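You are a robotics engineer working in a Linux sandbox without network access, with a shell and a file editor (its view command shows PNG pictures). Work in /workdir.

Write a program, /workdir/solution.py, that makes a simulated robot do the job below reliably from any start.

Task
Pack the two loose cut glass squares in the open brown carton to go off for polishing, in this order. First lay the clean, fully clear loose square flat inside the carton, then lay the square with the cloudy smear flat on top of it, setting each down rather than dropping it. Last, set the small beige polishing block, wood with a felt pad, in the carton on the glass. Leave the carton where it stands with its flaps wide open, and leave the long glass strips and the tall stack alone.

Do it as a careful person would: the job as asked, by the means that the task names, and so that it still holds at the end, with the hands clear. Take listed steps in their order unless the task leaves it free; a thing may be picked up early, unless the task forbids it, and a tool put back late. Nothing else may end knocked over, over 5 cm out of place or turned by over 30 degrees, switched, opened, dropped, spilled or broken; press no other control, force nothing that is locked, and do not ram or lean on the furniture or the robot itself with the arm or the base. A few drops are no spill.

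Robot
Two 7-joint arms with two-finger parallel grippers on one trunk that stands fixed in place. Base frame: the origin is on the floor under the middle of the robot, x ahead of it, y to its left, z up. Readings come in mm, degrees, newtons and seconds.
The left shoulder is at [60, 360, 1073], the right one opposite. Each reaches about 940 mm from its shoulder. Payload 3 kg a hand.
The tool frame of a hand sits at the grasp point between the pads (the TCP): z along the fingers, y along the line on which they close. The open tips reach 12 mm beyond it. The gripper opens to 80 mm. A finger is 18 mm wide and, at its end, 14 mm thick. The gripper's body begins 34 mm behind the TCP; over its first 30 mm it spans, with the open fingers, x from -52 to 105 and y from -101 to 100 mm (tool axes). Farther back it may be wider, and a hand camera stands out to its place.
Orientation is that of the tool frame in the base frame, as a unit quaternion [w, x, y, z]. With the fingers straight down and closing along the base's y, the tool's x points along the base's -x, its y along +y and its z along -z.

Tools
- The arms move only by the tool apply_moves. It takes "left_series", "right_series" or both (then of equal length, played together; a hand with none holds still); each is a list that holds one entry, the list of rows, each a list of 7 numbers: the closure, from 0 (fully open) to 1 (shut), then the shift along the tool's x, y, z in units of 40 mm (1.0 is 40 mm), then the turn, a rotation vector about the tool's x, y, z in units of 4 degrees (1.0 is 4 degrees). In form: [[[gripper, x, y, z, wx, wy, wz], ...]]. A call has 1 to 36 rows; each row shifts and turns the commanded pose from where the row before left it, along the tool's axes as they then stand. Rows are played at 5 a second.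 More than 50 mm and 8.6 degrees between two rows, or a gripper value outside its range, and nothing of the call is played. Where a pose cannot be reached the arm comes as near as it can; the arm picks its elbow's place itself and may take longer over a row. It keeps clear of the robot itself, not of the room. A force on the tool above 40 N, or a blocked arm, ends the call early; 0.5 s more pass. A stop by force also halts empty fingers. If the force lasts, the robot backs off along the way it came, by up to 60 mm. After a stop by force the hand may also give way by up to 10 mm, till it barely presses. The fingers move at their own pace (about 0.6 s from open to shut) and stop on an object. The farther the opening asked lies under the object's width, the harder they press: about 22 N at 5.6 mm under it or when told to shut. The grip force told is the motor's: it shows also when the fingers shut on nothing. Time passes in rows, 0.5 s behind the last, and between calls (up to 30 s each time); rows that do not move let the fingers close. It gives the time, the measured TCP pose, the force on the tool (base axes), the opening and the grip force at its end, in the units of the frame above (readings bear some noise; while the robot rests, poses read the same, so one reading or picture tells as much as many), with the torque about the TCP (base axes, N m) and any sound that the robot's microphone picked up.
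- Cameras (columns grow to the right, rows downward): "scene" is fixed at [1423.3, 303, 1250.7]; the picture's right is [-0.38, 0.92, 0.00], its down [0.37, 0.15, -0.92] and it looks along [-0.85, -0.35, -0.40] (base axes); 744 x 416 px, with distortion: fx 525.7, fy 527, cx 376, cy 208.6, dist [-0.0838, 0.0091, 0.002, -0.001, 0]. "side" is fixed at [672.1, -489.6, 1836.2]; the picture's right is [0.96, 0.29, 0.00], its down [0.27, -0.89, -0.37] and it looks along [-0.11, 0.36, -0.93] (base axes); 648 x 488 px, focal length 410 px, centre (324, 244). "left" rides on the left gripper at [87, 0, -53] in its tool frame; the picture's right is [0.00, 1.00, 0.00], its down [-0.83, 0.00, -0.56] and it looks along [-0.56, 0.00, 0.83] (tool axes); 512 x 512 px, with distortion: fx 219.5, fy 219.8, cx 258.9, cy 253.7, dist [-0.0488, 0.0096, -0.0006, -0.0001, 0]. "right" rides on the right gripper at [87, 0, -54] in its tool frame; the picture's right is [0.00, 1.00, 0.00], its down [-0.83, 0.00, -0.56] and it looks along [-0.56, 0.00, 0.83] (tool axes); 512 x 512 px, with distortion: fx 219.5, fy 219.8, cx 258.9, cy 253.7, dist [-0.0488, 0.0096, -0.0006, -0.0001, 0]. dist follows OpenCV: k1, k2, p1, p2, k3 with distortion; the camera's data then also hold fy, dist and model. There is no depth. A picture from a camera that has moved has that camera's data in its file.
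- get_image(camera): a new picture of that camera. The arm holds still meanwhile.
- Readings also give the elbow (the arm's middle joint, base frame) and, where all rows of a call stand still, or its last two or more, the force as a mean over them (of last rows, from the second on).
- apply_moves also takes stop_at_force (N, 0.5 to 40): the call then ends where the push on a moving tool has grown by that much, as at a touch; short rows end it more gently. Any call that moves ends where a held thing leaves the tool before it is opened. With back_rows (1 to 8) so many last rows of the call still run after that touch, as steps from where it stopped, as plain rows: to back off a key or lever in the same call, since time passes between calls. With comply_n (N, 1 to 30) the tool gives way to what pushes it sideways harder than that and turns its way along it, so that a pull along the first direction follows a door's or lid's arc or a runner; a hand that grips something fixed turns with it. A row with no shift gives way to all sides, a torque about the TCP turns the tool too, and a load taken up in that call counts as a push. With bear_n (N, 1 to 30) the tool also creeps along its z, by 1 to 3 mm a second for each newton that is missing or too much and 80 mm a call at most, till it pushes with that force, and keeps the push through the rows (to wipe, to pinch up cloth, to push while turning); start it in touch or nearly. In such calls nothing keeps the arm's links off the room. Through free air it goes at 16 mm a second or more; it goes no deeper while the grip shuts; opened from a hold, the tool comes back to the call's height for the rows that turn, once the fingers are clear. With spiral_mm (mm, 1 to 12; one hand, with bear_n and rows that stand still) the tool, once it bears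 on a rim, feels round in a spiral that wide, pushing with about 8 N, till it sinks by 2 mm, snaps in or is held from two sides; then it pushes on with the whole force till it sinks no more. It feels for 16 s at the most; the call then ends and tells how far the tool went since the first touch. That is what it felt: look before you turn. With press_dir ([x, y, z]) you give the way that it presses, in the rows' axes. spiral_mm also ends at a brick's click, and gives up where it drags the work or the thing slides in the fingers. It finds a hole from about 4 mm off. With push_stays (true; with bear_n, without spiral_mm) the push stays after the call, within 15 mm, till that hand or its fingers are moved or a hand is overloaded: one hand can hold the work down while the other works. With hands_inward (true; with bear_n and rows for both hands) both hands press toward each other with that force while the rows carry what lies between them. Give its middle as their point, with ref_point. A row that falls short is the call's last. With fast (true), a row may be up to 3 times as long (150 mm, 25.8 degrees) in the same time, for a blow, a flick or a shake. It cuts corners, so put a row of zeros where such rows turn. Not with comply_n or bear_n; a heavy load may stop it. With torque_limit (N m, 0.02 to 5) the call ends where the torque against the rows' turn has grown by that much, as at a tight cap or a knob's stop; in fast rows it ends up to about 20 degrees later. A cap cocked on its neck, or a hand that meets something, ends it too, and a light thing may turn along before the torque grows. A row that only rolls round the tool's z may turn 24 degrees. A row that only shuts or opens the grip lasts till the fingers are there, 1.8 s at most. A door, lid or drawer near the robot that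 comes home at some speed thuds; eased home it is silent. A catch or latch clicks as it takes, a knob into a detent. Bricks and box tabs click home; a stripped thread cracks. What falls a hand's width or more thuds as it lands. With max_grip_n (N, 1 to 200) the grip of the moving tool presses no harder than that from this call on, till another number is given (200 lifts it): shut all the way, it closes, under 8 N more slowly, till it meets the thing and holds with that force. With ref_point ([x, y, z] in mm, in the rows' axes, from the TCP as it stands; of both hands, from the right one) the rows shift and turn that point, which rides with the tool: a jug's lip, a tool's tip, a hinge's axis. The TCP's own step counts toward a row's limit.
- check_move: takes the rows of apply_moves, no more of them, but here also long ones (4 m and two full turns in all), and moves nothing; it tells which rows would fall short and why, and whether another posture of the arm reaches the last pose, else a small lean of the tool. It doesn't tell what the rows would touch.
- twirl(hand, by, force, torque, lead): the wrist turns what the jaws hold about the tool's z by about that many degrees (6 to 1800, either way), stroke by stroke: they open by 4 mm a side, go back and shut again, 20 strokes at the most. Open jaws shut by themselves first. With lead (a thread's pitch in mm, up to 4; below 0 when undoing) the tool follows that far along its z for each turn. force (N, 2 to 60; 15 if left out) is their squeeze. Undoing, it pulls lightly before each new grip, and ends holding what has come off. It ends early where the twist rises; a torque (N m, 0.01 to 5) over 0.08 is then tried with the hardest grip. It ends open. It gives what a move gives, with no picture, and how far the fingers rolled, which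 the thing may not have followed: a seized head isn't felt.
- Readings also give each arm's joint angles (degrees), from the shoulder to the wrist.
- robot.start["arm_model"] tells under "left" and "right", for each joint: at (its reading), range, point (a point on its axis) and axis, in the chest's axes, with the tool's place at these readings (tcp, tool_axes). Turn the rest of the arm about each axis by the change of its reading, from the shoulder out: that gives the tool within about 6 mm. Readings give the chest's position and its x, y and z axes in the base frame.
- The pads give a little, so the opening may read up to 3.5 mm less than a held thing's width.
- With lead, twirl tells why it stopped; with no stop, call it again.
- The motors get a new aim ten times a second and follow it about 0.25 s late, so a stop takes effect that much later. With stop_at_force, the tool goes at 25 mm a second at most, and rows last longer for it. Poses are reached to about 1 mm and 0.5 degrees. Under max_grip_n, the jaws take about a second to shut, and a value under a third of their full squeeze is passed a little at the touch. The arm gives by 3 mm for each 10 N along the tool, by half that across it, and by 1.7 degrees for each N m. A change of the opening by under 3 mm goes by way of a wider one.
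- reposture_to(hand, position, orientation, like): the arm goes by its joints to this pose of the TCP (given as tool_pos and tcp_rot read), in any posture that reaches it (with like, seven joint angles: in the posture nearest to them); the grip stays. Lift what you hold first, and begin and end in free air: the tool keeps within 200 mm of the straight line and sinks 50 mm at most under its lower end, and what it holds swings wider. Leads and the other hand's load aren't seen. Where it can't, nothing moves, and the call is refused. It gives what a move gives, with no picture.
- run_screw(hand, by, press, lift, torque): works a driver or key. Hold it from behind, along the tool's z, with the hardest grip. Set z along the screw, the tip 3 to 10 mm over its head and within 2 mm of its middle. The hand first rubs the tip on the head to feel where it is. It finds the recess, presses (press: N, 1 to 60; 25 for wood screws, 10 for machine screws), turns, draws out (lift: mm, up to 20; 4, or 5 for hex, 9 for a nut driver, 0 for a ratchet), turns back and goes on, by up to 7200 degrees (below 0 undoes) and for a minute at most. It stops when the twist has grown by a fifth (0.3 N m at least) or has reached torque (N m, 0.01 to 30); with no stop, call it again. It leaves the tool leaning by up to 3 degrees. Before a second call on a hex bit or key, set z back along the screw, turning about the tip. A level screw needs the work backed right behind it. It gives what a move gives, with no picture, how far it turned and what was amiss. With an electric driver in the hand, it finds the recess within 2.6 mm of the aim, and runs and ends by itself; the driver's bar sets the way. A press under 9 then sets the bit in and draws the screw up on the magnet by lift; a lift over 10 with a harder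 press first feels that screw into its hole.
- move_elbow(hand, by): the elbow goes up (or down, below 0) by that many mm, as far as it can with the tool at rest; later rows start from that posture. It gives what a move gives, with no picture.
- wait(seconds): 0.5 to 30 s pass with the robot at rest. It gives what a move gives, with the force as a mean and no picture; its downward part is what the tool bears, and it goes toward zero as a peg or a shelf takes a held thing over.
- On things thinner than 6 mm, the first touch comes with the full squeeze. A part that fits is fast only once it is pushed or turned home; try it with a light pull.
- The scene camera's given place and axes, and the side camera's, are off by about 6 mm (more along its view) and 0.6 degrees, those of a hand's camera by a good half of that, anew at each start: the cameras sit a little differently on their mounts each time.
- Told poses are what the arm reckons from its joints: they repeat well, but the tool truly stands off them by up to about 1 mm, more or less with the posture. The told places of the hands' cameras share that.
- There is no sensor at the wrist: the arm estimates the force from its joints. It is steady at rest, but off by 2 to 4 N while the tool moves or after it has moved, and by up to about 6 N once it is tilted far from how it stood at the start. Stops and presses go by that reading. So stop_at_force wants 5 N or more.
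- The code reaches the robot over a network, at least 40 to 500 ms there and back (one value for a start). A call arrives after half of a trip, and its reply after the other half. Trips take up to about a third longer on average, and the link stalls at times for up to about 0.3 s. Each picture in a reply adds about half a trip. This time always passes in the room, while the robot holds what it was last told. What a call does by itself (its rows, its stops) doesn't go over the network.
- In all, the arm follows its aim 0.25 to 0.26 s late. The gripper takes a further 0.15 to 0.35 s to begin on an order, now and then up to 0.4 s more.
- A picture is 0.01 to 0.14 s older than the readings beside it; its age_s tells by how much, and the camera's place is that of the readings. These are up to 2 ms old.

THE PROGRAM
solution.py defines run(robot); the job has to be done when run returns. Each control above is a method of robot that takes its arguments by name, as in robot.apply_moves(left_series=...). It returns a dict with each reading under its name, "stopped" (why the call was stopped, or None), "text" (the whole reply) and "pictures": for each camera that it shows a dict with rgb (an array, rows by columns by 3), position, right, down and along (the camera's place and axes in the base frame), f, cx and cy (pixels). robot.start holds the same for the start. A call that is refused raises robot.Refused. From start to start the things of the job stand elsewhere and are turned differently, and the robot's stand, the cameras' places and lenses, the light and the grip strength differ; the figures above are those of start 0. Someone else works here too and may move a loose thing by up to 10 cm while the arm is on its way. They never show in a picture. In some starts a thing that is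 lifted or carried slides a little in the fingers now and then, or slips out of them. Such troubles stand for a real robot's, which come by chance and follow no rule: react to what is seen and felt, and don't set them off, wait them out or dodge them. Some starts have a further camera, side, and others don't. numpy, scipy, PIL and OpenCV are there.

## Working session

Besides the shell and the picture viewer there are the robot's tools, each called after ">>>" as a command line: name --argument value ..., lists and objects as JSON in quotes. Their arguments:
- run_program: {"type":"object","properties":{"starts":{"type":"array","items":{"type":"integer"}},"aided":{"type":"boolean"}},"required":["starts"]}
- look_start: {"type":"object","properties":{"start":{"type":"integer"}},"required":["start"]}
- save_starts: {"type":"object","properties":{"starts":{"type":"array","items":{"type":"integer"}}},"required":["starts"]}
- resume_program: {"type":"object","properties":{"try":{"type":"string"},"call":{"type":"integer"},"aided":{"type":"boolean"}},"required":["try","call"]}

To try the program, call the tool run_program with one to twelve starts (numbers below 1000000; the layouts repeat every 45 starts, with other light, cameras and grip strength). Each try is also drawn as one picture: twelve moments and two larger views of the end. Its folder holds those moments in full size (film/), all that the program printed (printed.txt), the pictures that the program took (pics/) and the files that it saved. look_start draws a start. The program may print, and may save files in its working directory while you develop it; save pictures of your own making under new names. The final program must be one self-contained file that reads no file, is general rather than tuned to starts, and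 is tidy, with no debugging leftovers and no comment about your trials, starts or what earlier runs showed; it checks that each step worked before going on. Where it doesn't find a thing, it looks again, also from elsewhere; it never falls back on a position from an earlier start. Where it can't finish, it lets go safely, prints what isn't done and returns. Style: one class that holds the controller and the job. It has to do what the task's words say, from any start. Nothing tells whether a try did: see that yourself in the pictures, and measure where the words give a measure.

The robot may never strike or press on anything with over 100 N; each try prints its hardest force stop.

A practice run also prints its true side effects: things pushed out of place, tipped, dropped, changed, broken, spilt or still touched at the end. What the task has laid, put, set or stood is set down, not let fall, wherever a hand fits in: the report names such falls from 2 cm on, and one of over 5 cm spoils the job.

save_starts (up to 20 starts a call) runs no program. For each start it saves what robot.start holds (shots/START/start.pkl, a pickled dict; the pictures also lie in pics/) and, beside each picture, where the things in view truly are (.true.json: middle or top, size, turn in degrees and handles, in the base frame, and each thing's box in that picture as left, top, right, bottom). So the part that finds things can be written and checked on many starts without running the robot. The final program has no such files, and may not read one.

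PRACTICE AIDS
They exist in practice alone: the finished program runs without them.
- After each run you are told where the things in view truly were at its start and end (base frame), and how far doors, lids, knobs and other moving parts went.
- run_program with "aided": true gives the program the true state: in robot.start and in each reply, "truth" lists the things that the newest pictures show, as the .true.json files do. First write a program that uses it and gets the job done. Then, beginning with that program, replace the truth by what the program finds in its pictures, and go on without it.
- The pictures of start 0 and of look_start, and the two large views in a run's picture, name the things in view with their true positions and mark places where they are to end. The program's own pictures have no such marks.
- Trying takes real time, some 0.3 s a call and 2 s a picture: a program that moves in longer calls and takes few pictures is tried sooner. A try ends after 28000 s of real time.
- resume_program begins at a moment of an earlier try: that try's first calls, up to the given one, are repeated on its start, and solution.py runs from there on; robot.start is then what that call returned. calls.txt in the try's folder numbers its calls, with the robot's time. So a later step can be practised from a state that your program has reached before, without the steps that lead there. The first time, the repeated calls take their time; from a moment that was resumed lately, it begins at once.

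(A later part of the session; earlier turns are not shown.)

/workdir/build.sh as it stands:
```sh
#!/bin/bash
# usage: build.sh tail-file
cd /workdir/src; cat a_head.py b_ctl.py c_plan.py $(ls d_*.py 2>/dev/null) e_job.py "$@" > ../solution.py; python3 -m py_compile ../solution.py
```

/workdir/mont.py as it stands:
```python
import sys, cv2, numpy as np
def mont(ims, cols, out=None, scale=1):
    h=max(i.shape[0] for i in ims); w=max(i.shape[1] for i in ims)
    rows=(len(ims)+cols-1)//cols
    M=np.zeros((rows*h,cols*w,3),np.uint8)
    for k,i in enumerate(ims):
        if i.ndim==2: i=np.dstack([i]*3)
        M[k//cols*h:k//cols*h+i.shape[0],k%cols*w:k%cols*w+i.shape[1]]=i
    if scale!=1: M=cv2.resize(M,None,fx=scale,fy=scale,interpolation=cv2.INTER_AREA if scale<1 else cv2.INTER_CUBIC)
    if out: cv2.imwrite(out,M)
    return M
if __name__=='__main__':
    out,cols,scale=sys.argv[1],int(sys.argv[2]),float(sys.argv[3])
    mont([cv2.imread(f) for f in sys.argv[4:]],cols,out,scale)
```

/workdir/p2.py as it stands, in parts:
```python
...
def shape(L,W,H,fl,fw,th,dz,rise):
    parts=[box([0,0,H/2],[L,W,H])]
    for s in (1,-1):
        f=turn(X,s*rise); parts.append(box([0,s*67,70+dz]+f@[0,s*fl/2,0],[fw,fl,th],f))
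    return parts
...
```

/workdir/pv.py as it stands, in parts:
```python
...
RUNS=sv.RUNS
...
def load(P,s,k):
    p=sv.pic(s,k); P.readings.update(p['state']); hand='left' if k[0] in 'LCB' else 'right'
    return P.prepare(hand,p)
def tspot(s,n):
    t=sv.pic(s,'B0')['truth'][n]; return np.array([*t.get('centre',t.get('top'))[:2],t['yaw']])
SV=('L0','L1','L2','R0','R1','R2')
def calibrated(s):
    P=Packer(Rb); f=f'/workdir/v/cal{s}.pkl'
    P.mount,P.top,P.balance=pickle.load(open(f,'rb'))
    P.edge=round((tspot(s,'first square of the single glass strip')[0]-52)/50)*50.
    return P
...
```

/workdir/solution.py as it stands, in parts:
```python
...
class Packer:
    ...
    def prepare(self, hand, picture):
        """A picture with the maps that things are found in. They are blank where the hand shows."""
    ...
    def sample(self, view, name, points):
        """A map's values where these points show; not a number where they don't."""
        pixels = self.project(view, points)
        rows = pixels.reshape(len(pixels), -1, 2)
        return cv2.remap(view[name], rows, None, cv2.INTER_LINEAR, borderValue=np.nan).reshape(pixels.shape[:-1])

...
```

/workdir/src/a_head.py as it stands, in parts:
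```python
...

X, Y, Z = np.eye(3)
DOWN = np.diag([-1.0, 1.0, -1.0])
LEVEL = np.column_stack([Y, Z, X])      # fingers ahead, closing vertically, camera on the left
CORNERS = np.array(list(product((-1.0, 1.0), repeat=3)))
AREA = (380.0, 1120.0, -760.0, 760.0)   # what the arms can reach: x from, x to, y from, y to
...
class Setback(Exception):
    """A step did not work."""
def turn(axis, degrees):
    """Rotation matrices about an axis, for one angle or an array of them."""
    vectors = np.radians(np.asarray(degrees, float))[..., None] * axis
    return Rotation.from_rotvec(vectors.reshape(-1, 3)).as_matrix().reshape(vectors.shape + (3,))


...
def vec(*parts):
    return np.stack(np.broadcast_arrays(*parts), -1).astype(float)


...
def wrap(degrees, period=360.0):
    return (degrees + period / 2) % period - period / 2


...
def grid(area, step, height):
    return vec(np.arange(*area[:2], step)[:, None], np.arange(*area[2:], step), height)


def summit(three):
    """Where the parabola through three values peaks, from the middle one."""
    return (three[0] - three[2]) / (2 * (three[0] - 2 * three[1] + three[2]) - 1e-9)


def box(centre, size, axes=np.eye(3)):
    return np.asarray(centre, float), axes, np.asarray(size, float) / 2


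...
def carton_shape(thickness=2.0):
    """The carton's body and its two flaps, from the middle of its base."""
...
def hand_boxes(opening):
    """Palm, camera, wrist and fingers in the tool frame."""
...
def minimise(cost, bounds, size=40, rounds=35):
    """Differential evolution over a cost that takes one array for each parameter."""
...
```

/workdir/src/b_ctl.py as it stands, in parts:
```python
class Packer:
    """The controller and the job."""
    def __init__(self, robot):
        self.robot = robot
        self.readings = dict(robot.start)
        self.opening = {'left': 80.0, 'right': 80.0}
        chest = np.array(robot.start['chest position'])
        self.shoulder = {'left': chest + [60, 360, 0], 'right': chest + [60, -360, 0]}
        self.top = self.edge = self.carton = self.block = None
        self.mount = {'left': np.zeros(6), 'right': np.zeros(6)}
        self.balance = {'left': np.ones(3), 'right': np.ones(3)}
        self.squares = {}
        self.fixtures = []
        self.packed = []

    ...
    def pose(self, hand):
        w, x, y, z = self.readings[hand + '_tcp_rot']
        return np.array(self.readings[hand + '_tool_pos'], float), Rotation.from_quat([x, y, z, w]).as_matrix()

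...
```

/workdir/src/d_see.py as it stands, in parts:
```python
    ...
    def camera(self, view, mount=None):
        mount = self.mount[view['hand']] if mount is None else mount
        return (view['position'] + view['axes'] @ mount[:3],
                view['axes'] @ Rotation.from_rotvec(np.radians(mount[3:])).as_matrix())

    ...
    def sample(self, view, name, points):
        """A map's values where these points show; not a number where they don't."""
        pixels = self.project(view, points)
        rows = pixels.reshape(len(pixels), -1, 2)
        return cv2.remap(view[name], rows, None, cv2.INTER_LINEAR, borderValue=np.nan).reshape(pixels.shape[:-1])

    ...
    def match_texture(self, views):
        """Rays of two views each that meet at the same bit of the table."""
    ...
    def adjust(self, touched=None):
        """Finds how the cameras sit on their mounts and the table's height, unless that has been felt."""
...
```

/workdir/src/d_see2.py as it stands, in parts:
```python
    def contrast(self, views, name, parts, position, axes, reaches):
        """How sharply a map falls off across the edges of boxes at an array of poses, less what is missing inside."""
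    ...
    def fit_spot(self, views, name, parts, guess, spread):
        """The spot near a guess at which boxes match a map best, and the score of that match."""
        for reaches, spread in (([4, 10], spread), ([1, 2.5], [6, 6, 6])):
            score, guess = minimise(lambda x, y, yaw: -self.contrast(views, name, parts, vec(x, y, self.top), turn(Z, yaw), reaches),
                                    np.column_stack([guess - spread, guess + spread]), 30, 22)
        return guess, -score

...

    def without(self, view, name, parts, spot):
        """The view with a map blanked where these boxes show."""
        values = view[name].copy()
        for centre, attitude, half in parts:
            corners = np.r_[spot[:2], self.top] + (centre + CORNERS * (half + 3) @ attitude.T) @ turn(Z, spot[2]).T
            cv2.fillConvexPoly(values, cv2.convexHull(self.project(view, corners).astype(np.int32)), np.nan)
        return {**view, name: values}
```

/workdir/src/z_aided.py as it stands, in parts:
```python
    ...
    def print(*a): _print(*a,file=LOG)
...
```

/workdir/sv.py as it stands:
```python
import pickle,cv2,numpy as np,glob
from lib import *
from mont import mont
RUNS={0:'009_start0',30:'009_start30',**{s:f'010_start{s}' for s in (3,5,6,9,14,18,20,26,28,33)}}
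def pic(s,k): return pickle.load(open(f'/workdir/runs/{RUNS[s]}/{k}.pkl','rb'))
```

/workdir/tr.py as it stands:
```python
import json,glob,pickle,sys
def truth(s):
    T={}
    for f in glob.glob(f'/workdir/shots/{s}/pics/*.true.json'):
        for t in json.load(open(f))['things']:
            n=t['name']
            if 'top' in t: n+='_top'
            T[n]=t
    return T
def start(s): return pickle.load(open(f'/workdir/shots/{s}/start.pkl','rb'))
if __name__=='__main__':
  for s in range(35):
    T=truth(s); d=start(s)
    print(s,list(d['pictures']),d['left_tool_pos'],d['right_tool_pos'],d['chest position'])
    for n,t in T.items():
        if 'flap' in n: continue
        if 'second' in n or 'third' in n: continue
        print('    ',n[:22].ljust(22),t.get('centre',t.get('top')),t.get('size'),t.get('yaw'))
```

View /workdir/v/a.png

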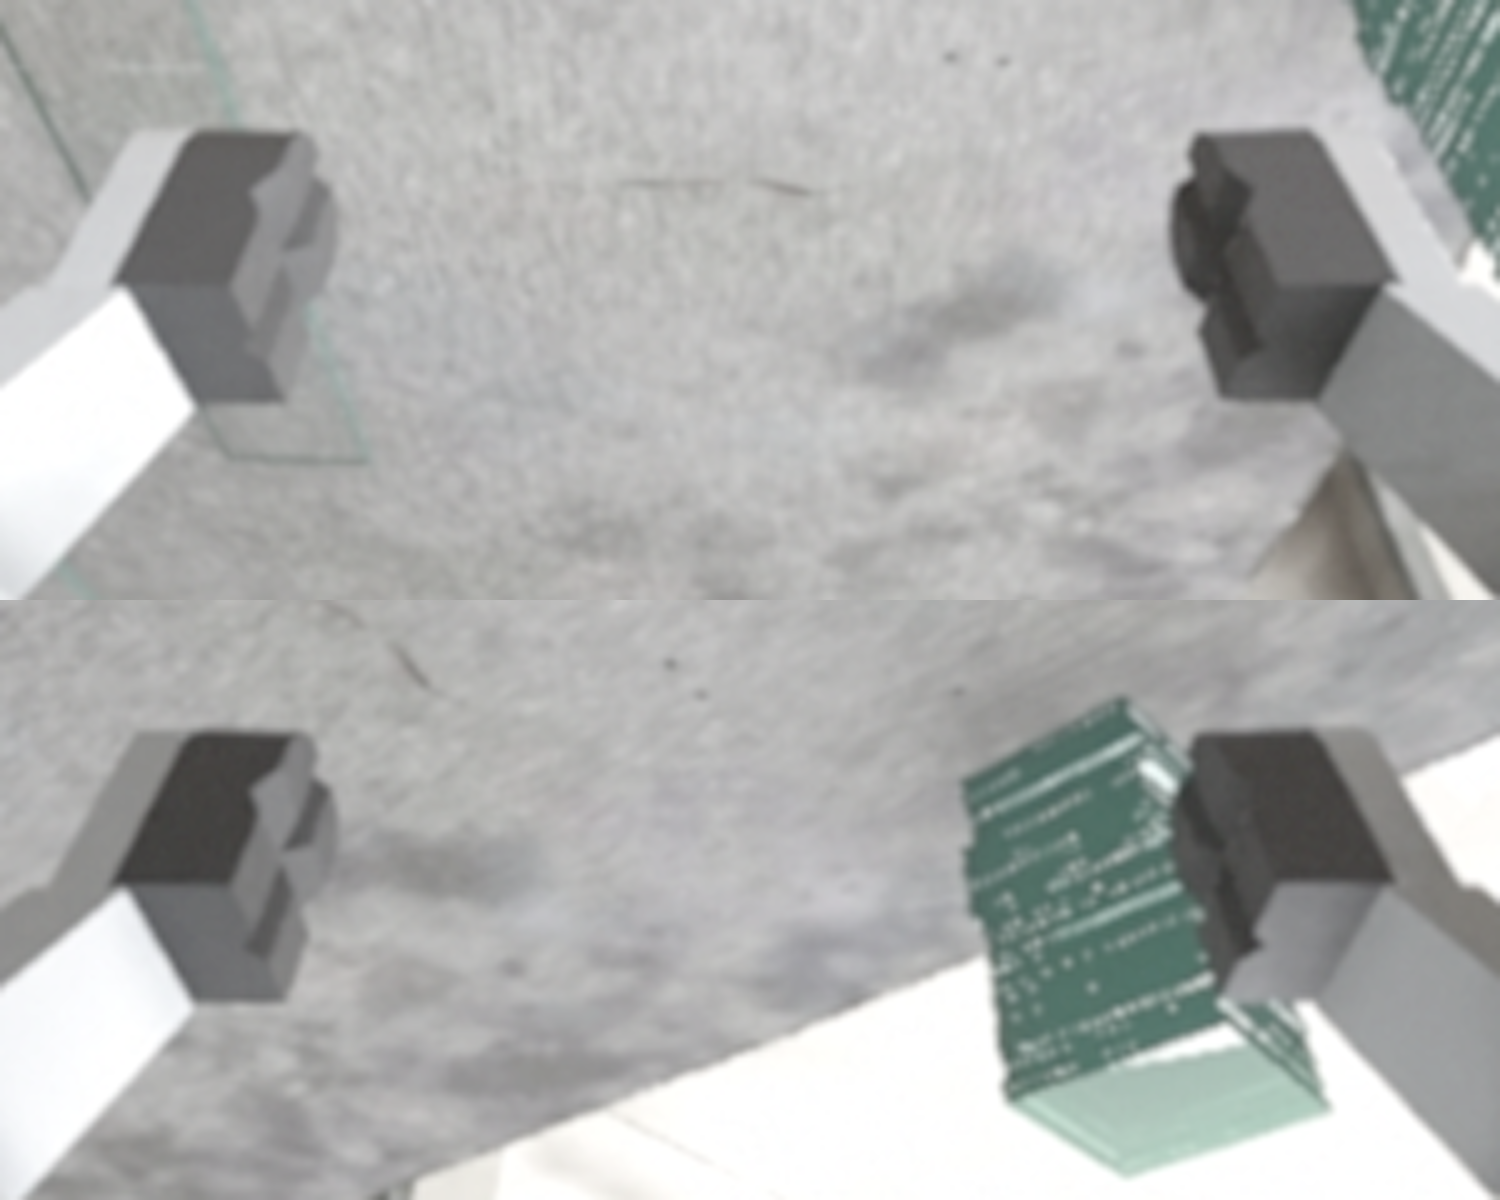

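```bash
cd /workdir && cat > p5.py <<'EOF'
from pv import *
np.set_printoptions(precision=3)
for s in (0,30,6):
    P=calibrated(s)
    for k in ('L0','L1','L2','C0','C1','B0','R0','R1','R2','G0','G1'):
        v=load(P,s,k); p,R=P.pose(v['hand']); A=R.T@v['axes']
        if k in('L0','R0'): A0=A; g0=v['rgb'].mean(2).astype(np.float32)
        g=v['rgb'].mean(2).astype(np.float32)
        print(s,k,(v['position']-p)@R,np.degrees(Rotation.from_matrix(A0.T@A).as_rotvec()),v['age_s'],P.readings[v['hand']+'_opening'],np.abs(v['axes'].T@v['axes']-np.eye(3)).max())
EOF
python3 p5.py
```

```text
0 L0 [ 87.361  -0.034 -53.732] [ 0. -0.  0.] 0.045 79.9 0.00011068999999985785
0 L1 [ 86.603  -1.131 -53.631] [-0.094  0.037 -0.056] 0.052 79.9 4.6219999999999866e-05
0 L2 [ 86.295  -0.487 -53.528] [-0.067  0.057  0.062] 0.026 79.9 6.889000000009915e-05
0 C0 [ 86.596  -0.552 -53.546] [-0.081 -0.026  0.042] 0.037 79.9 0.0001393800000000135
0 C1 [ 87.288  -0.471 -53.262] [-0.008 -0.044  0.099] 0.044 79.9 0.00010421000000016001
0 B0 [ 86.441  -1.253 -53.066] [ 0.007 -0.04   0.12 ] 0.035 79.9 0.00013737999999996475
0 R0 [ 86.276   1.241 -54.514] [ 0. -0. -0.] 0.038 79.9 0.00015065999999985813
0 R1 [ 86.585  -0.089 -54.047] [-0.076  0.126 -0.118] 0.025 79.9 7.206000000000019e-05
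0 R2 [ 87.103  -0.062 -53.811] [-0.158  0.082 -0.134] 0.053 79.9 0.00014777999999981972
0 G0 [ 87.023   0.786 -54.023] [-0.086 -0.025 -0.118] 0.043 79.9 7.882000000000005e-05
0 G1 [ 87.193   0.666 -53.798] [-0.078  0.071 -0.037] 0.031 79.9 8.199999999999989e-05
30 L0 [ 87.048   1.061 -53.459] [ 0. -0.  0.] 0.129 80.0 9.409000000015766e-05
30 L1 [ 87.694   0.049 -53.675] [-0.066  0.004 -0.101] 0.105 80.0 9.514000000000007e-05
30 L2 [ 87.412  -0.491 -53.4  ] [-0.122  0.04  -0.089] 0.131 80.0 7.705000000024498e-05
30 C0 [ 87.64   -0.555 -53.753] [-0.196  0.013 -0.037] 0.114 80.0 0.0001910199999999307
30 C1 [ 87.608   0.649 -53.785] [-0.048  0.024 -0.053] 0.103 80.0 0.0001938200000000112
30 B0 [ 87.364   0.236 -54.081] [ 0.023 -0.047 -0.047] 0.113 80.0 0.0001330799999999628
30 R0 [ 85.765  -0.149 -54.173] [-0. -0. -0.] 0.104 80.0 0.00014359999999991047
30 R1 [ 85.886   0.093 -53.744] [-0.036  0.035 -0.067] 0.114 80.0 6.679999999999983e-05
30 R2 [ 86.298   0.521 -53.752] [-0.164  0.018  0.09 ] 0.13 80.0 0.00015308999999996686
30 G0 [ 86.154   0.116 -53.801] [-0.112  0.054 -0.019] 0.112 80.0 7.131000000004661e-05
30 G1 [ 86.111   0.216 -54.211] [-0.132  0.051 -0.035] 0.112 80.0 7.288999999999974e-05
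6 L0 [ 88.009   0.658 -53.914] [0. 0. 0.] 0.023 80.0 5.2490000000071646e-05
6 L1 [ 86.786  -0.407 -53.647] [ 0.072 -0.086  0.089] 0.026 80.0 3.8679999999999826e-05
6 L2 [ 86.647  -0.89  -53.343] [-0.135 -0.083  0.03 ] 0.027 80.0 0.00010937000000010855
6 C0 [ 86.739  -0.785 -53.762] [-0.07  -0.124  0.098] 0.038 80.0 9.559000000003426e-05
6 C1 [ 87.205  -0.396 -53.849] [-0.008 -0.056  0.149] 0.018 80.0 0.00012125000000007269
6 B0 [ 87.256  -0.492 -53.983] [ 0.024 -0.112  0.153] 0.043 80.0 0.00012390999999989383
6 R0 [ 85.568   0.479 -54.044] [ 0.  0. -0.] 0.02 80.0 0.00017646000000004491
6 R1 [ 86.286  -0.235 -53.845] [ 0.021  0.064 -0.133] 0.039 80.0 0.00017350000000004862
6 R2 [ 86.941   0.461 -54.074] [-0.103 -0.044 -0.118] 0.033 80.0 0.0001026000000000112
6 G0 [ 86.481   0.719 -53.685] [-0.094 -0.121  0.016] 0.045 80.0 6.475999999999997e-05
6 G1 [ 86.65    0.52  -54.167] [-0.122 -0.127 -0.04 ] 0.021 80.0 0.00019528000000001988
```

```bash
cd /workdir && cat > p6.py <<'EOF'
from pv import *
WOOD=[box([0,0,17.5],[89,54,21])]
def err(a,b,per=180): d=a-b; d[2]=wrap(d[2],per); return d
KS=SV+('C0','C1','B0','G0','G1')
for w in (0,0.5,1):
  E=[];res=[]
  for s in list(RUNS)[:8]:
    P=calibrated(s); V={};T={}
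    for k in KS: V[k]=load(P,s,k); T[k]=P.pose(V[k]['hand'])
    for h in('left','right'):
        ks=[k for k in KS if V[k]['hand']==h]
        off=np.mean([(V[k]['position']-T[k][0])@T[k][1] for k in ks],0); A=Rotation.from_matrix([T[k][1].T@V[k]['axes'] for k in ks]).mean().as_matrix()
        for k in ks:
            V[k]['position']=(1-w)*V[k]['position']+w*(T[k][0]+T[k][1]@off); V[k]['axes']=(1-w)*V[k]['axes']+w*T[k][1]@A
    P.top=800.
    for _ in range(2): P.matches=P.match_texture([V[k] for k in SV]); f=P.adjust(800.)
    res.append(np.median(np.abs(f.fun[13:]))*1.5)
    c=tspot(s,'small carton_top')
    E.append([err(P.fit_spot([V[k]],'brown',carton_shape(),c,np.array([8,8,5]))[0],c) for k in('C0','C1')])
  E=np.array(E); print(w,np.array(res),np.mean(res),E.mean((0,1)),E.std((0,1)),(E[:,0]-E[:,1]).std(0))
EOF
python3 p6.py
```

```text
0 [0.26 0.35 0.31 0.24 0.24 0.31 0.3  0.3 ] 0.28917761098108663 [-0.49 -0.11  0.15] [0.88 1.85 0.24] [0.79 0.84 0.15]
0.5 [0.34 0.32 0.44 0.29 0.29 0.38 0.31 0.28] 0.3333046576087213 [-0.49 -0.12  0.17] [0.76 1.39 0.18] [0.7  0.73 0.16]
1 [0.47 0.39 0.6  0.4  0.41 0.57 0.43 0.36] 0.452767811439001 [-0.52 -0.12  0.19] [0.84 1.13 0.15] [0.71 0.89 0.17]
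```

```bash
cd /workdir && cat > p7.py <<'EOF'
from pv import *
def err(a,b,per=180): d=a-b; d[2]=wrap(d[2],per); return d
KS=SV+('C0','C1','B0','G0','G1')
def padfit(P,views,T):
    side=np.array([1,-1])[:,None]
    edges=np.concatenate([vec(9,48.85*side,np.linspace(-3,6,8)),vec(9,side*np.linspace(42.5,47,8),8.9)]).reshape(-1,3)
    out=np.concatenate([vec(0,side,np.zeros(8)),vec(0,0*side,np.ones(8))]).reshape(-1,3)
    for v in views: v['g']=np.log(v['rgb'].mean(2).astype(np.float32)+6)
    def cost(*d):
        d=np.stack(d,-1); tot=0
        for v,(p,R) in zip(views,T):
            for r in (0.6,1.4):
                for sg in(1,-1):
                    tot=tot-sg*P.sample(v,'g',(p+(edges+sg*r*out)@R.T)[None]-(d@v['axes'].T)[:,None]).mean(-1)
        return tot
    return minimise(cost,[(-5,5)]*3,30,30)[1]
def adjust(P,fix,sig):
    def misfit(values):
        mounts = {'left': values[:6], 'right': values[6:12]}
        parts = [(values[:12]-fix) / np.tile(np.repeat([sig, 0.35], 3), 2)]
        for pair in P.matches:
            ends = []
            for view, rays in pair:
                position, axes = P.camera(view, mounts[view['hand']]); rays = rays @ axes.T
                ends.append(position + rays * (values[12] - position[2]) / rays[:, 2:])
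            parts.append((ends[0] - ends[1])[:, :2].ravel() / 1.5)
        return np.concatenate(parts)
    f = least_squares(misfit, np.r_[fix+np.r_[0,0,0,P.mount['left'][3:],0,0,0,P.mount['right'][3:]], P.top], loss='soft_l1', f_scale=0.5)
    P.mount, P.top = {'left': f.x[:6], 'right': f.x[6:12]}, f.x[12]; return f
for w in (0,1):
  E=[];res=[];tops=[]
  for s in list(RUNS):
    P=calibrated(s); V={};T={}
    for k in KS: V[k]=load(P,s,k); T[k]=P.pose(V[k]['hand'])
    for h in('left','right'):
        ks=[k for k in KS if V[k]['hand']==h]
        off=np.mean([(V[k]['position']-T[k][0])@T[k][1] for k in ks],0); A=Rotation.from_matrix([T[k][1].T@V[k]['axes'] for k in ks]).mean().as_matrix()
        for k in ks:
            V[k]['position']=(1-w)*V[k]['position']+w*(T[k][0]+T[k][1]@off); V[k]['axes']=(1-w)*V[k]['axes']+w*T[k][1]@A
    P.top=800.; P.matches=P.match_texture([V[k] for k in SV])
    for it in range(2):
        fix=np.zeros(12)
        for i,h in enumerate(('left','right')):
            ks=[k for k in SV if V[k]['hand']==h]; d=padfit(P,[V[k] for k in ks],[T[k] for k in ks]); fix[6*i:6*i+3]=P.mount[h][:3]+d
        f=adjust(P,fix,0.003)
    res.append(np.median(np.abs(f.fun[13:]))*1.5); tops.append(P.top)
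    c=tspot(s,'small carton_top')
    E.append([err(P.fit_spot([V[k]],'brown',carton_shape(),c,np.array([8,8,5]))[0],c) for k in('C0','C1')])
  E=np.array(E); print(w,np.array(res),np.mean(res),np.array(tops),'\n',E.mean((0,1)),E.std((0,1)),(E[:,0]-E[:,1]).std(0)); print(E.reshape(12,-1))
EOF
python3 p7.py
```

```text
0 [0.31 0.41 0.65 0.38 0.45 0.39 0.35 0.43 0.33 0.52 0.39 0.35] 0.4139551547794144 [799.85 800.77 797.84 798.86 801.56 800.34 799.82 802.1  799.93 798.69 800.95 800.37] 
 [-0.26 -0.34  0.12] [0.72 0.99 0.28] [0.65 0.62 0.13]
[[-0.9  -0.77 -0.2  -0.38 -1.74 -0.05]
 [-1.16 -0.79  0.24 -0.9  -0.94  0.5 ]
 [ 1.18  1.37  0.21  1.37  2.07  0.15]
 [-0.77 -0.14  0.49 -0.03 -0.34  0.36]
 [-0.09 -1.04 -0.26 -0.47 -0.36 -0.16]
 [ 0.29  1.38  0.34 -0.02  0.1   0.18]
 [-0.39 -0.55  0.55 -0.26 -0.58  0.38]
 [ 0.35 -1.58  0.04 -0.49 -1.05  0.05]
 [-0.43 -1.08 -0.23  0.66 -1.25 -0.05]
 [-1.66  0.54 -0.04 -0.87  0.66 -0.01]
 [ 0.68  0.63 -0.33 -0.42 -0.03 -0.3 ]
 [-1.03 -1.57  0.48 -0.4  -0.98  0.51]]
1 [0.51 0.44 0.76 0.45 0.53 0.6  0.48 0.44 0.32 0.53 0.34 0.32] 0.477043033794222 [799.14 800.63 798.13 800.45 800.12 800.21 800.2  801.02 800.06 799.07 799.35 799.69] 
 [-0.14 -0.4   0.17] [0.51 0.68 0.22] [0.56 0.52 0.18]
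[[-0.93 -0.66  0.03  0.43 -1.45  0.22]
 [-0.64 -0.06  0.3  -0.44 -1.22  0.52]
 [ 0.28  0.58  0.41  1.02  0.74  0.45]
 [-0.58 -0.91  0.33  0.02 -0.34  0.14]
 [ 0.42 -0.74 -0.12  0.18 -0.24  0.03]
 [-0.16  0.13  0.16 -0.18 -0.27  0.33]
 [-0.63 -0.46  0.38 -0.58 -1.36  0.09]
 [ 0.83 -1.02  0.18 -0.03 -1.06  0.23]
 [-0.58 -0.87 -0.15  0.09 -0.97  0.16]
 [-1.04 -0.05 -0.35 -0.33  0.24 -0.11]
 [ 0.09  0.96 -0.11  0.21  0.75  0.09]
 [-0.31 -0.64  0.5  -0.52 -0.77  0.37]]
```

```bash
cd /workdir && cat > src/d_see.py <<'EOF'
    # ------------------------------------------------------------------ cameras

    def view_of(self, hand, picture):
        """A hand's picture with the maps that things are found in. They are blank where the hand itself shows."""
        position, axes = self.pose(hand)
        told = np.column_stack([picture['right'], picture['down'], picture['along']])
        self.mount.setdefault(hand, ((picture['position'] - position) @ axes, axes.T @ told))
        view = dict(picture, hand=hand, pose=(position, axes))
        red, green, blue = cv2.split((picture['rgb'] * self.balance[hand]).astype(np.float32) + 6)
        grey = (red + green + blue) / 3
        teal, yellow = (green - red) / grey, (green - blue) / grey
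        view['whole'] = np.log(grey)
        view['green'] = np.clip(teal / 0.25, 0, 1)
        shown = np.ones_like(grey)
        shown[int(0.77 * len(grey)):] = np.nan
        self.blank(view, shown, hand_boxes(self.readings[hand + '_opening'])[-6:], position, axes, 4)
        view.update(grey=np.log(grey) * shown, teal=teal * shown, yellow=yellow * shown,
                    brown=np.clip(np.minimum((yellow - teal) / 0.5, yellow / 0.2), 0, 1) * shown)
        return view

    def blank(self, view, values, parts, position, axes, margin):
        for centre, attitude, half in parts:
            corners = self.project(view, position + (centre + CORNERS * (half + margin) @ attitude.T) @ axes.T)
            cv2.fillConvexPoly(values, cv2.convexHull(corners.astype(np.int32)), np.nan)

    def camera(self, view):
        (position, axes), (offset, attitude) = view['pose'], self.mount[view['hand']]
        return position + axes @ offset, axes @ attitude

    def project(self, view, points):
        position, axes = self.camera(view)
        local = ((points - position) @ axes).astype(np.float32)
        x, y = np.clip(np.moveaxis(local[..., :2] / np.maximum(local[..., 2:], 1e-3), -1, 0), -3, 3)
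        k1, k2, p1, p2, k3 = map(float, view.get('dist', [0] * 5))
        r = x * x + y * y
        gain = 1 + r * (k1 + r * (k2 + r * k3)) + 2 * p1 * y + 2 * p2 * x
        return np.stack([view['f'] * (x * gain + p2 * r) + view['cx'],
                         view.get('fy', view['f']) * (y * gain + p1 * r) + view['cy']], -1)

    def sample(self, view, name, points):
        """A map's values where these points show; not a number where they don't."""
        pixels = self.project(view, points)
        rows = pixels.reshape(len(pixels), -1, 2)
        return cv2.remap(view[name], rows, None, cv2.INTER_LINEAR, borderValue=np.nan).reshape(pixels.shape[:-1])

    def texture(self, view, points):
        """The fine pattern of brightness at a grid of points, with even contrast."""
        values = self.sample(view, 'grey', points)
        detail = cv2.GaussianBlur(values, (7, 7), 0.8) - cv2.blur(np.nan_to_num(values), (7, 7))
        return detail / np.sqrt(cv2.GaussianBlur(np.nan_to_num(detail) ** 2, None, 4) + 1e-5)

    def match_texture(self, views):
        """For pairs of views, the rays (in camera axes) that meet at the same bits of the table."""
        points = grid(AREA, 1.5, self.top)
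        matches = []
        for (a, first), (b, second) in combinations([(view, self.texture(view, points)) for view in views], 2):
            pairs = []
            for i, j in product(*(range(30, size - 30, 24) for size in first.shape)):
                patch, field = first[i - 18:i + 19, j - 18:j + 19], second[i - 28:i + 29, j - 28:j + 29]
                if np.isnan(patch).any() or np.isnan(field).any():
                    continue
                scores = cv2.matchTemplate(field, patch, cv2.TM_CCOEFF_NORMED)
                u, v = np.unravel_index(scores.argmax(), scores.shape)
                if scores[u, v] > 0.4 and 0 < min(u, v) and max(u, v) < 20:
                    offset = [u + summit(scores[u - 1:u + 2, v]) - 10, v + summit(scores[u, v - 1:v + 2]) - 10, 0]
                    pairs.append([points[i, j], points[i, j] + 1.5 * np.array(offset)])
            if pairs:
                matches.append([(view, (seen - self.camera(view)[0]) @ self.camera(view)[1])
                                for view, seen in zip((a, b), np.swapaxes(pairs, 0, 1))])
        return matches

    def place_camera(self, view):
        """Finds where a camera sits from the outer edges and the tips of its open hand's dark pads."""
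        sides, ones = np.array([[1], [-1]]), np.ones(8)
        edges = np.concatenate([vec(9, 48.9 * sides, np.linspace(-3, 6, 8)), vec(9, sides * np.linspace(42.5, 47, 8), 8.9)])
        outward = np.concatenate([vec(0, sides * ones, 0), vec(0, 0 * sides, ones)])
        position, axes = view['pose']

        def cost(*shift):
            points = edges - vec(*shift)[:, None, None]
            return sum(-np.sign(reach) * self.sample(view, 'whole', position + (points + reach * outward) @ axes.T).mean((1, 2))
                       for reach in (-1.4, -0.6, 0.6, 1.4))
        return minimise(cost, [(-11, 11)] * 3, 60, 40)[1]

    def calibrate(self, views):
        """Finds the table's height, as the level at which the views agree, and how the cameras sit on their mounts."""
        def agreement(height):
            textures = [self.texture(view, grid(AREA, 5, height)) for view in views]
            return sum(np.nansum(a * b) for a, b in combinations(textures, 2))

        def misfit(values):
            self.top = values[6]
            for hand, twist in zip(HANDS, values[:6].reshape(2, 3)):
                self.mount[hand] = self.mount[hand][0], before[hand][1] @ Rotation.from_rotvec(np.radians(twist)).as_matrix()
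            parts = [values[:6]]
            for pair in matches:
                ends = []
                for view, rays in pair:
                    position, axes = self.camera(view)
                    rays = rays @ axes.T
                    ends.append(position + rays * (self.top - position[2]) / rays[:, 2:])
                parts.append((ends[0] - ends[1])[:, :2].ravel())
            return np.concatenate(parts)

        for first in (True, False):
            for hand in HANDS:
                shift = np.median([self.place_camera(view) for view in views if view['hand'] == hand], 0)
                self.mount[hand] = self.mount[hand][0] + shift, self.mount[hand][1]
            if first:
                self.top = max(self.shoulder['left'][2] - np.arange(150, 450, 5.0), key=agreement)
            before, matches = dict(self.mount), self.match_texture(views)
            if sum(len(pair[0][1]) for pair in matches) < 100:
                raise Setback('the table was not found')
            res=misfit(least_squares(misfit, np.r_[np.zeros(6), self.top], loss='soft_l1', f_scale=0.8).x)
        for hand in HANDS:
            points = grid((600, 800, -400, 400), 5, self.top)
            own = [view for view in views if view['hand'] == hand]
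            teal, yellow = (np.nanmedian([self.sample(view, name, points) for view in own]) for name in ('teal', 'yellow'))
            self.balance[hand] = self.balance[hand] * [1 + teal, 1, 1 + yellow]
        return res
EOF
python3 - <<'EOF'
p='/workdir/src/d_see2.py'; s=open(p).read()
a=s.index("    def without(")
s=s[:a]+'''    def without_carton(self, view):
        brown = view['brown'].copy()
        self.blank(view, brown, carton_shape(), np.r_[self.carton[:2], self.top], turn(Z, self.carton[2]), 3)
        return dict(view, brown=brown)
'''
open(p,'w').write(s)
p='/workdir/src/b_ctl.py'; s=open(p).read()
s=s.replace("self.mount = {'left': np.zeros(6), 'right': np.zeros(6)}","self.mount = {}")
open(p,'w').write(s)
p='/workdir/src/a_head.py'; s=open(p).read()
s=s.replace("X, Y, Z = np.eye(3)\n","HANDS = ('left', 'right')\nX, Y, Z = np.eye(3)\n")
open(p,'w').write(s)
p='/workdir/pv.py'; s=open(p).read()
s=s.replace("P.prepare(","P.view_of(")
open(p,'w').write(s)
EOF
./build.sh z_none.py; cat > p1.py <<'EOF'
from pv import *
def err(a,b,per=180): d=a-b; d[2]=wrap(d[2],per); return d
for s in RUNS:
    P=Packer(Rb); V=[load(P,s,k) for k in SV]; t=time.time()
    r=P.calibrate(V); t=time.time()-t; c=tspot(s,'small carton_top')
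    print(s,'%.1fs'%t,P.top.round(2),P.mount['left'][0],P.mount['right'][0],'res %.2f'%np.median(np.abs(r[6:])),P.balance['left'],*[err(P.fit_spot([load(P,s,k)],'brown',carton_shape(),c,np.array([8,8,5]))[0],c) for k in('C0','C1')])
    pickle.dump((P.mount,P.top,P.balance),open(f'v/cal{s}.pkl','wb'))
EOF
python3 p1.py; python3 - <<'EOF'
from pv import *
ims=[]
for s in (0,3,9,26):
    P=calibrated(s); V=[load(P,s,k) for k in SV[3:]]
    g=grid((430,900,-700,100),1.5,P.top+2.5)
    t=np.array([P.sample(v,'teal',g) for v in V]); m=np.nansum(t,0)/np.maximum(1,np.isfinite(t).sum(0))
    ims.append(np.clip(m*1200+60,0,255).astype(np.uint8))
    t=np.array([P.sample(v,'yellow',g) for v in V]); m=np.nansum(t,0)/np.maximum(1,np.isfinite(t).sum(0))
    ims.append(np.clip(m*800+60,0,255).astype(np.uint8))
    t=np.array([P.sample(v,'grey',g) for v in V]); m=np.nansum(t,0)/np.maximum(1,np.isfinite(t).sum(0))
    ims.append(np.clip((m-4.7)*250+120,0,255).astype(np.uint8))
mont(ims,3,'v/a.png',1.15)
EOF
```

```text
0 2.8s 799.33 [ 84.56   2.03 -58.37] [ 82.4    0.33 -53.26] res 0.54 [0.98 1.   1.04] [-0.98 -0.54  0.02] [ 0.39 -1.49  0.24]
30 2.6s 800.96 [ 85.25   2.53 -48.71] [ 89.78  -3.71 -57.23] res 0.47 [1.   1.   1.01] [-0.63  0.18  0.26] [-0.67 -1.14  0.49]
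3 2.7s 798.26 [ 81.92   3.53 -50.62] [ 87.27  -0.96 -50.74] res 0.82 [1.   1.   1.02] [0.21 0.55 0.4 ] [0.93 0.68 0.44]
5 2.7s 800.41 [ 88.07   0.35 -55.58] [ 87.95   2.72 -56.96] res 0.46 [1.02 1.   1.01] [-0.5  -0.77  0.31] [-0.08 -0.14  0.13]
6 2.6s 800.2 [ 84.05  -0.96 -53.14] [ 85.01   2.88 -51.29] res 0.53 [0.79 1.   1.24] [ 4.57  0.03 -0.21] [ 3.89  1.58 -0.17]
9 2.8s 800.28 [ 85.17  -0.41 -51.72] [ 84.58  -2.05 -51.59] res 0.59 [1.04 1.   0.98] [-0.13  0.29  0.12] [-0.26 -0.2   0.34]
14 2.7s 800.39 [ 88.88   2.19 -55.17] [ 87.17   1.82 -53.03] res 0.48 [1.04 1.   1.  ] [-0.75 -0.37  0.41] [-0.69 -1.37  0.11]
18 3.1s 801.09 [ 83.61   0.26 -55.12] [ 83.44   0.1  -53.41] res 0.48 [0.99 1.   1.04] [ 0.66 -1.07  0.16] [-0.09 -1.16  0.24]
20 2.8s 800.2 [ 81.93   2.17 -52.06] [ 82.1    1.83 -52.23] res 0.34 [0.98 1.   1.03] [-0.62 -0.8  -0.15] [ 0.13 -1.04  0.18]
26 2.8s 799.27 [ 88.36  -1.71 -52.96] [ 89.2   -1.73 -54.46] res 0.53 [0.99 1.   1.01] [-1.02  0.08 -0.39] [-0.3   0.26 -0.16]
28 2.8s 799.42 [ 80.31  -1.84 -48.86] [ 82.81  -0.63 -50.85] res 0.34 [0.97 1.   1.  ] [ 0.13  0.99 -0.1 ] [0.14 0.72 0.09]
33 2.7s 799.78 [ 82.13   0.79 -48.54] [ 85.18   3.48 -49.75] res 0.32 [0.99 1.   1.03] [-0.35 -0.49  0.49] [-0.58 -0.55  0.38]
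```

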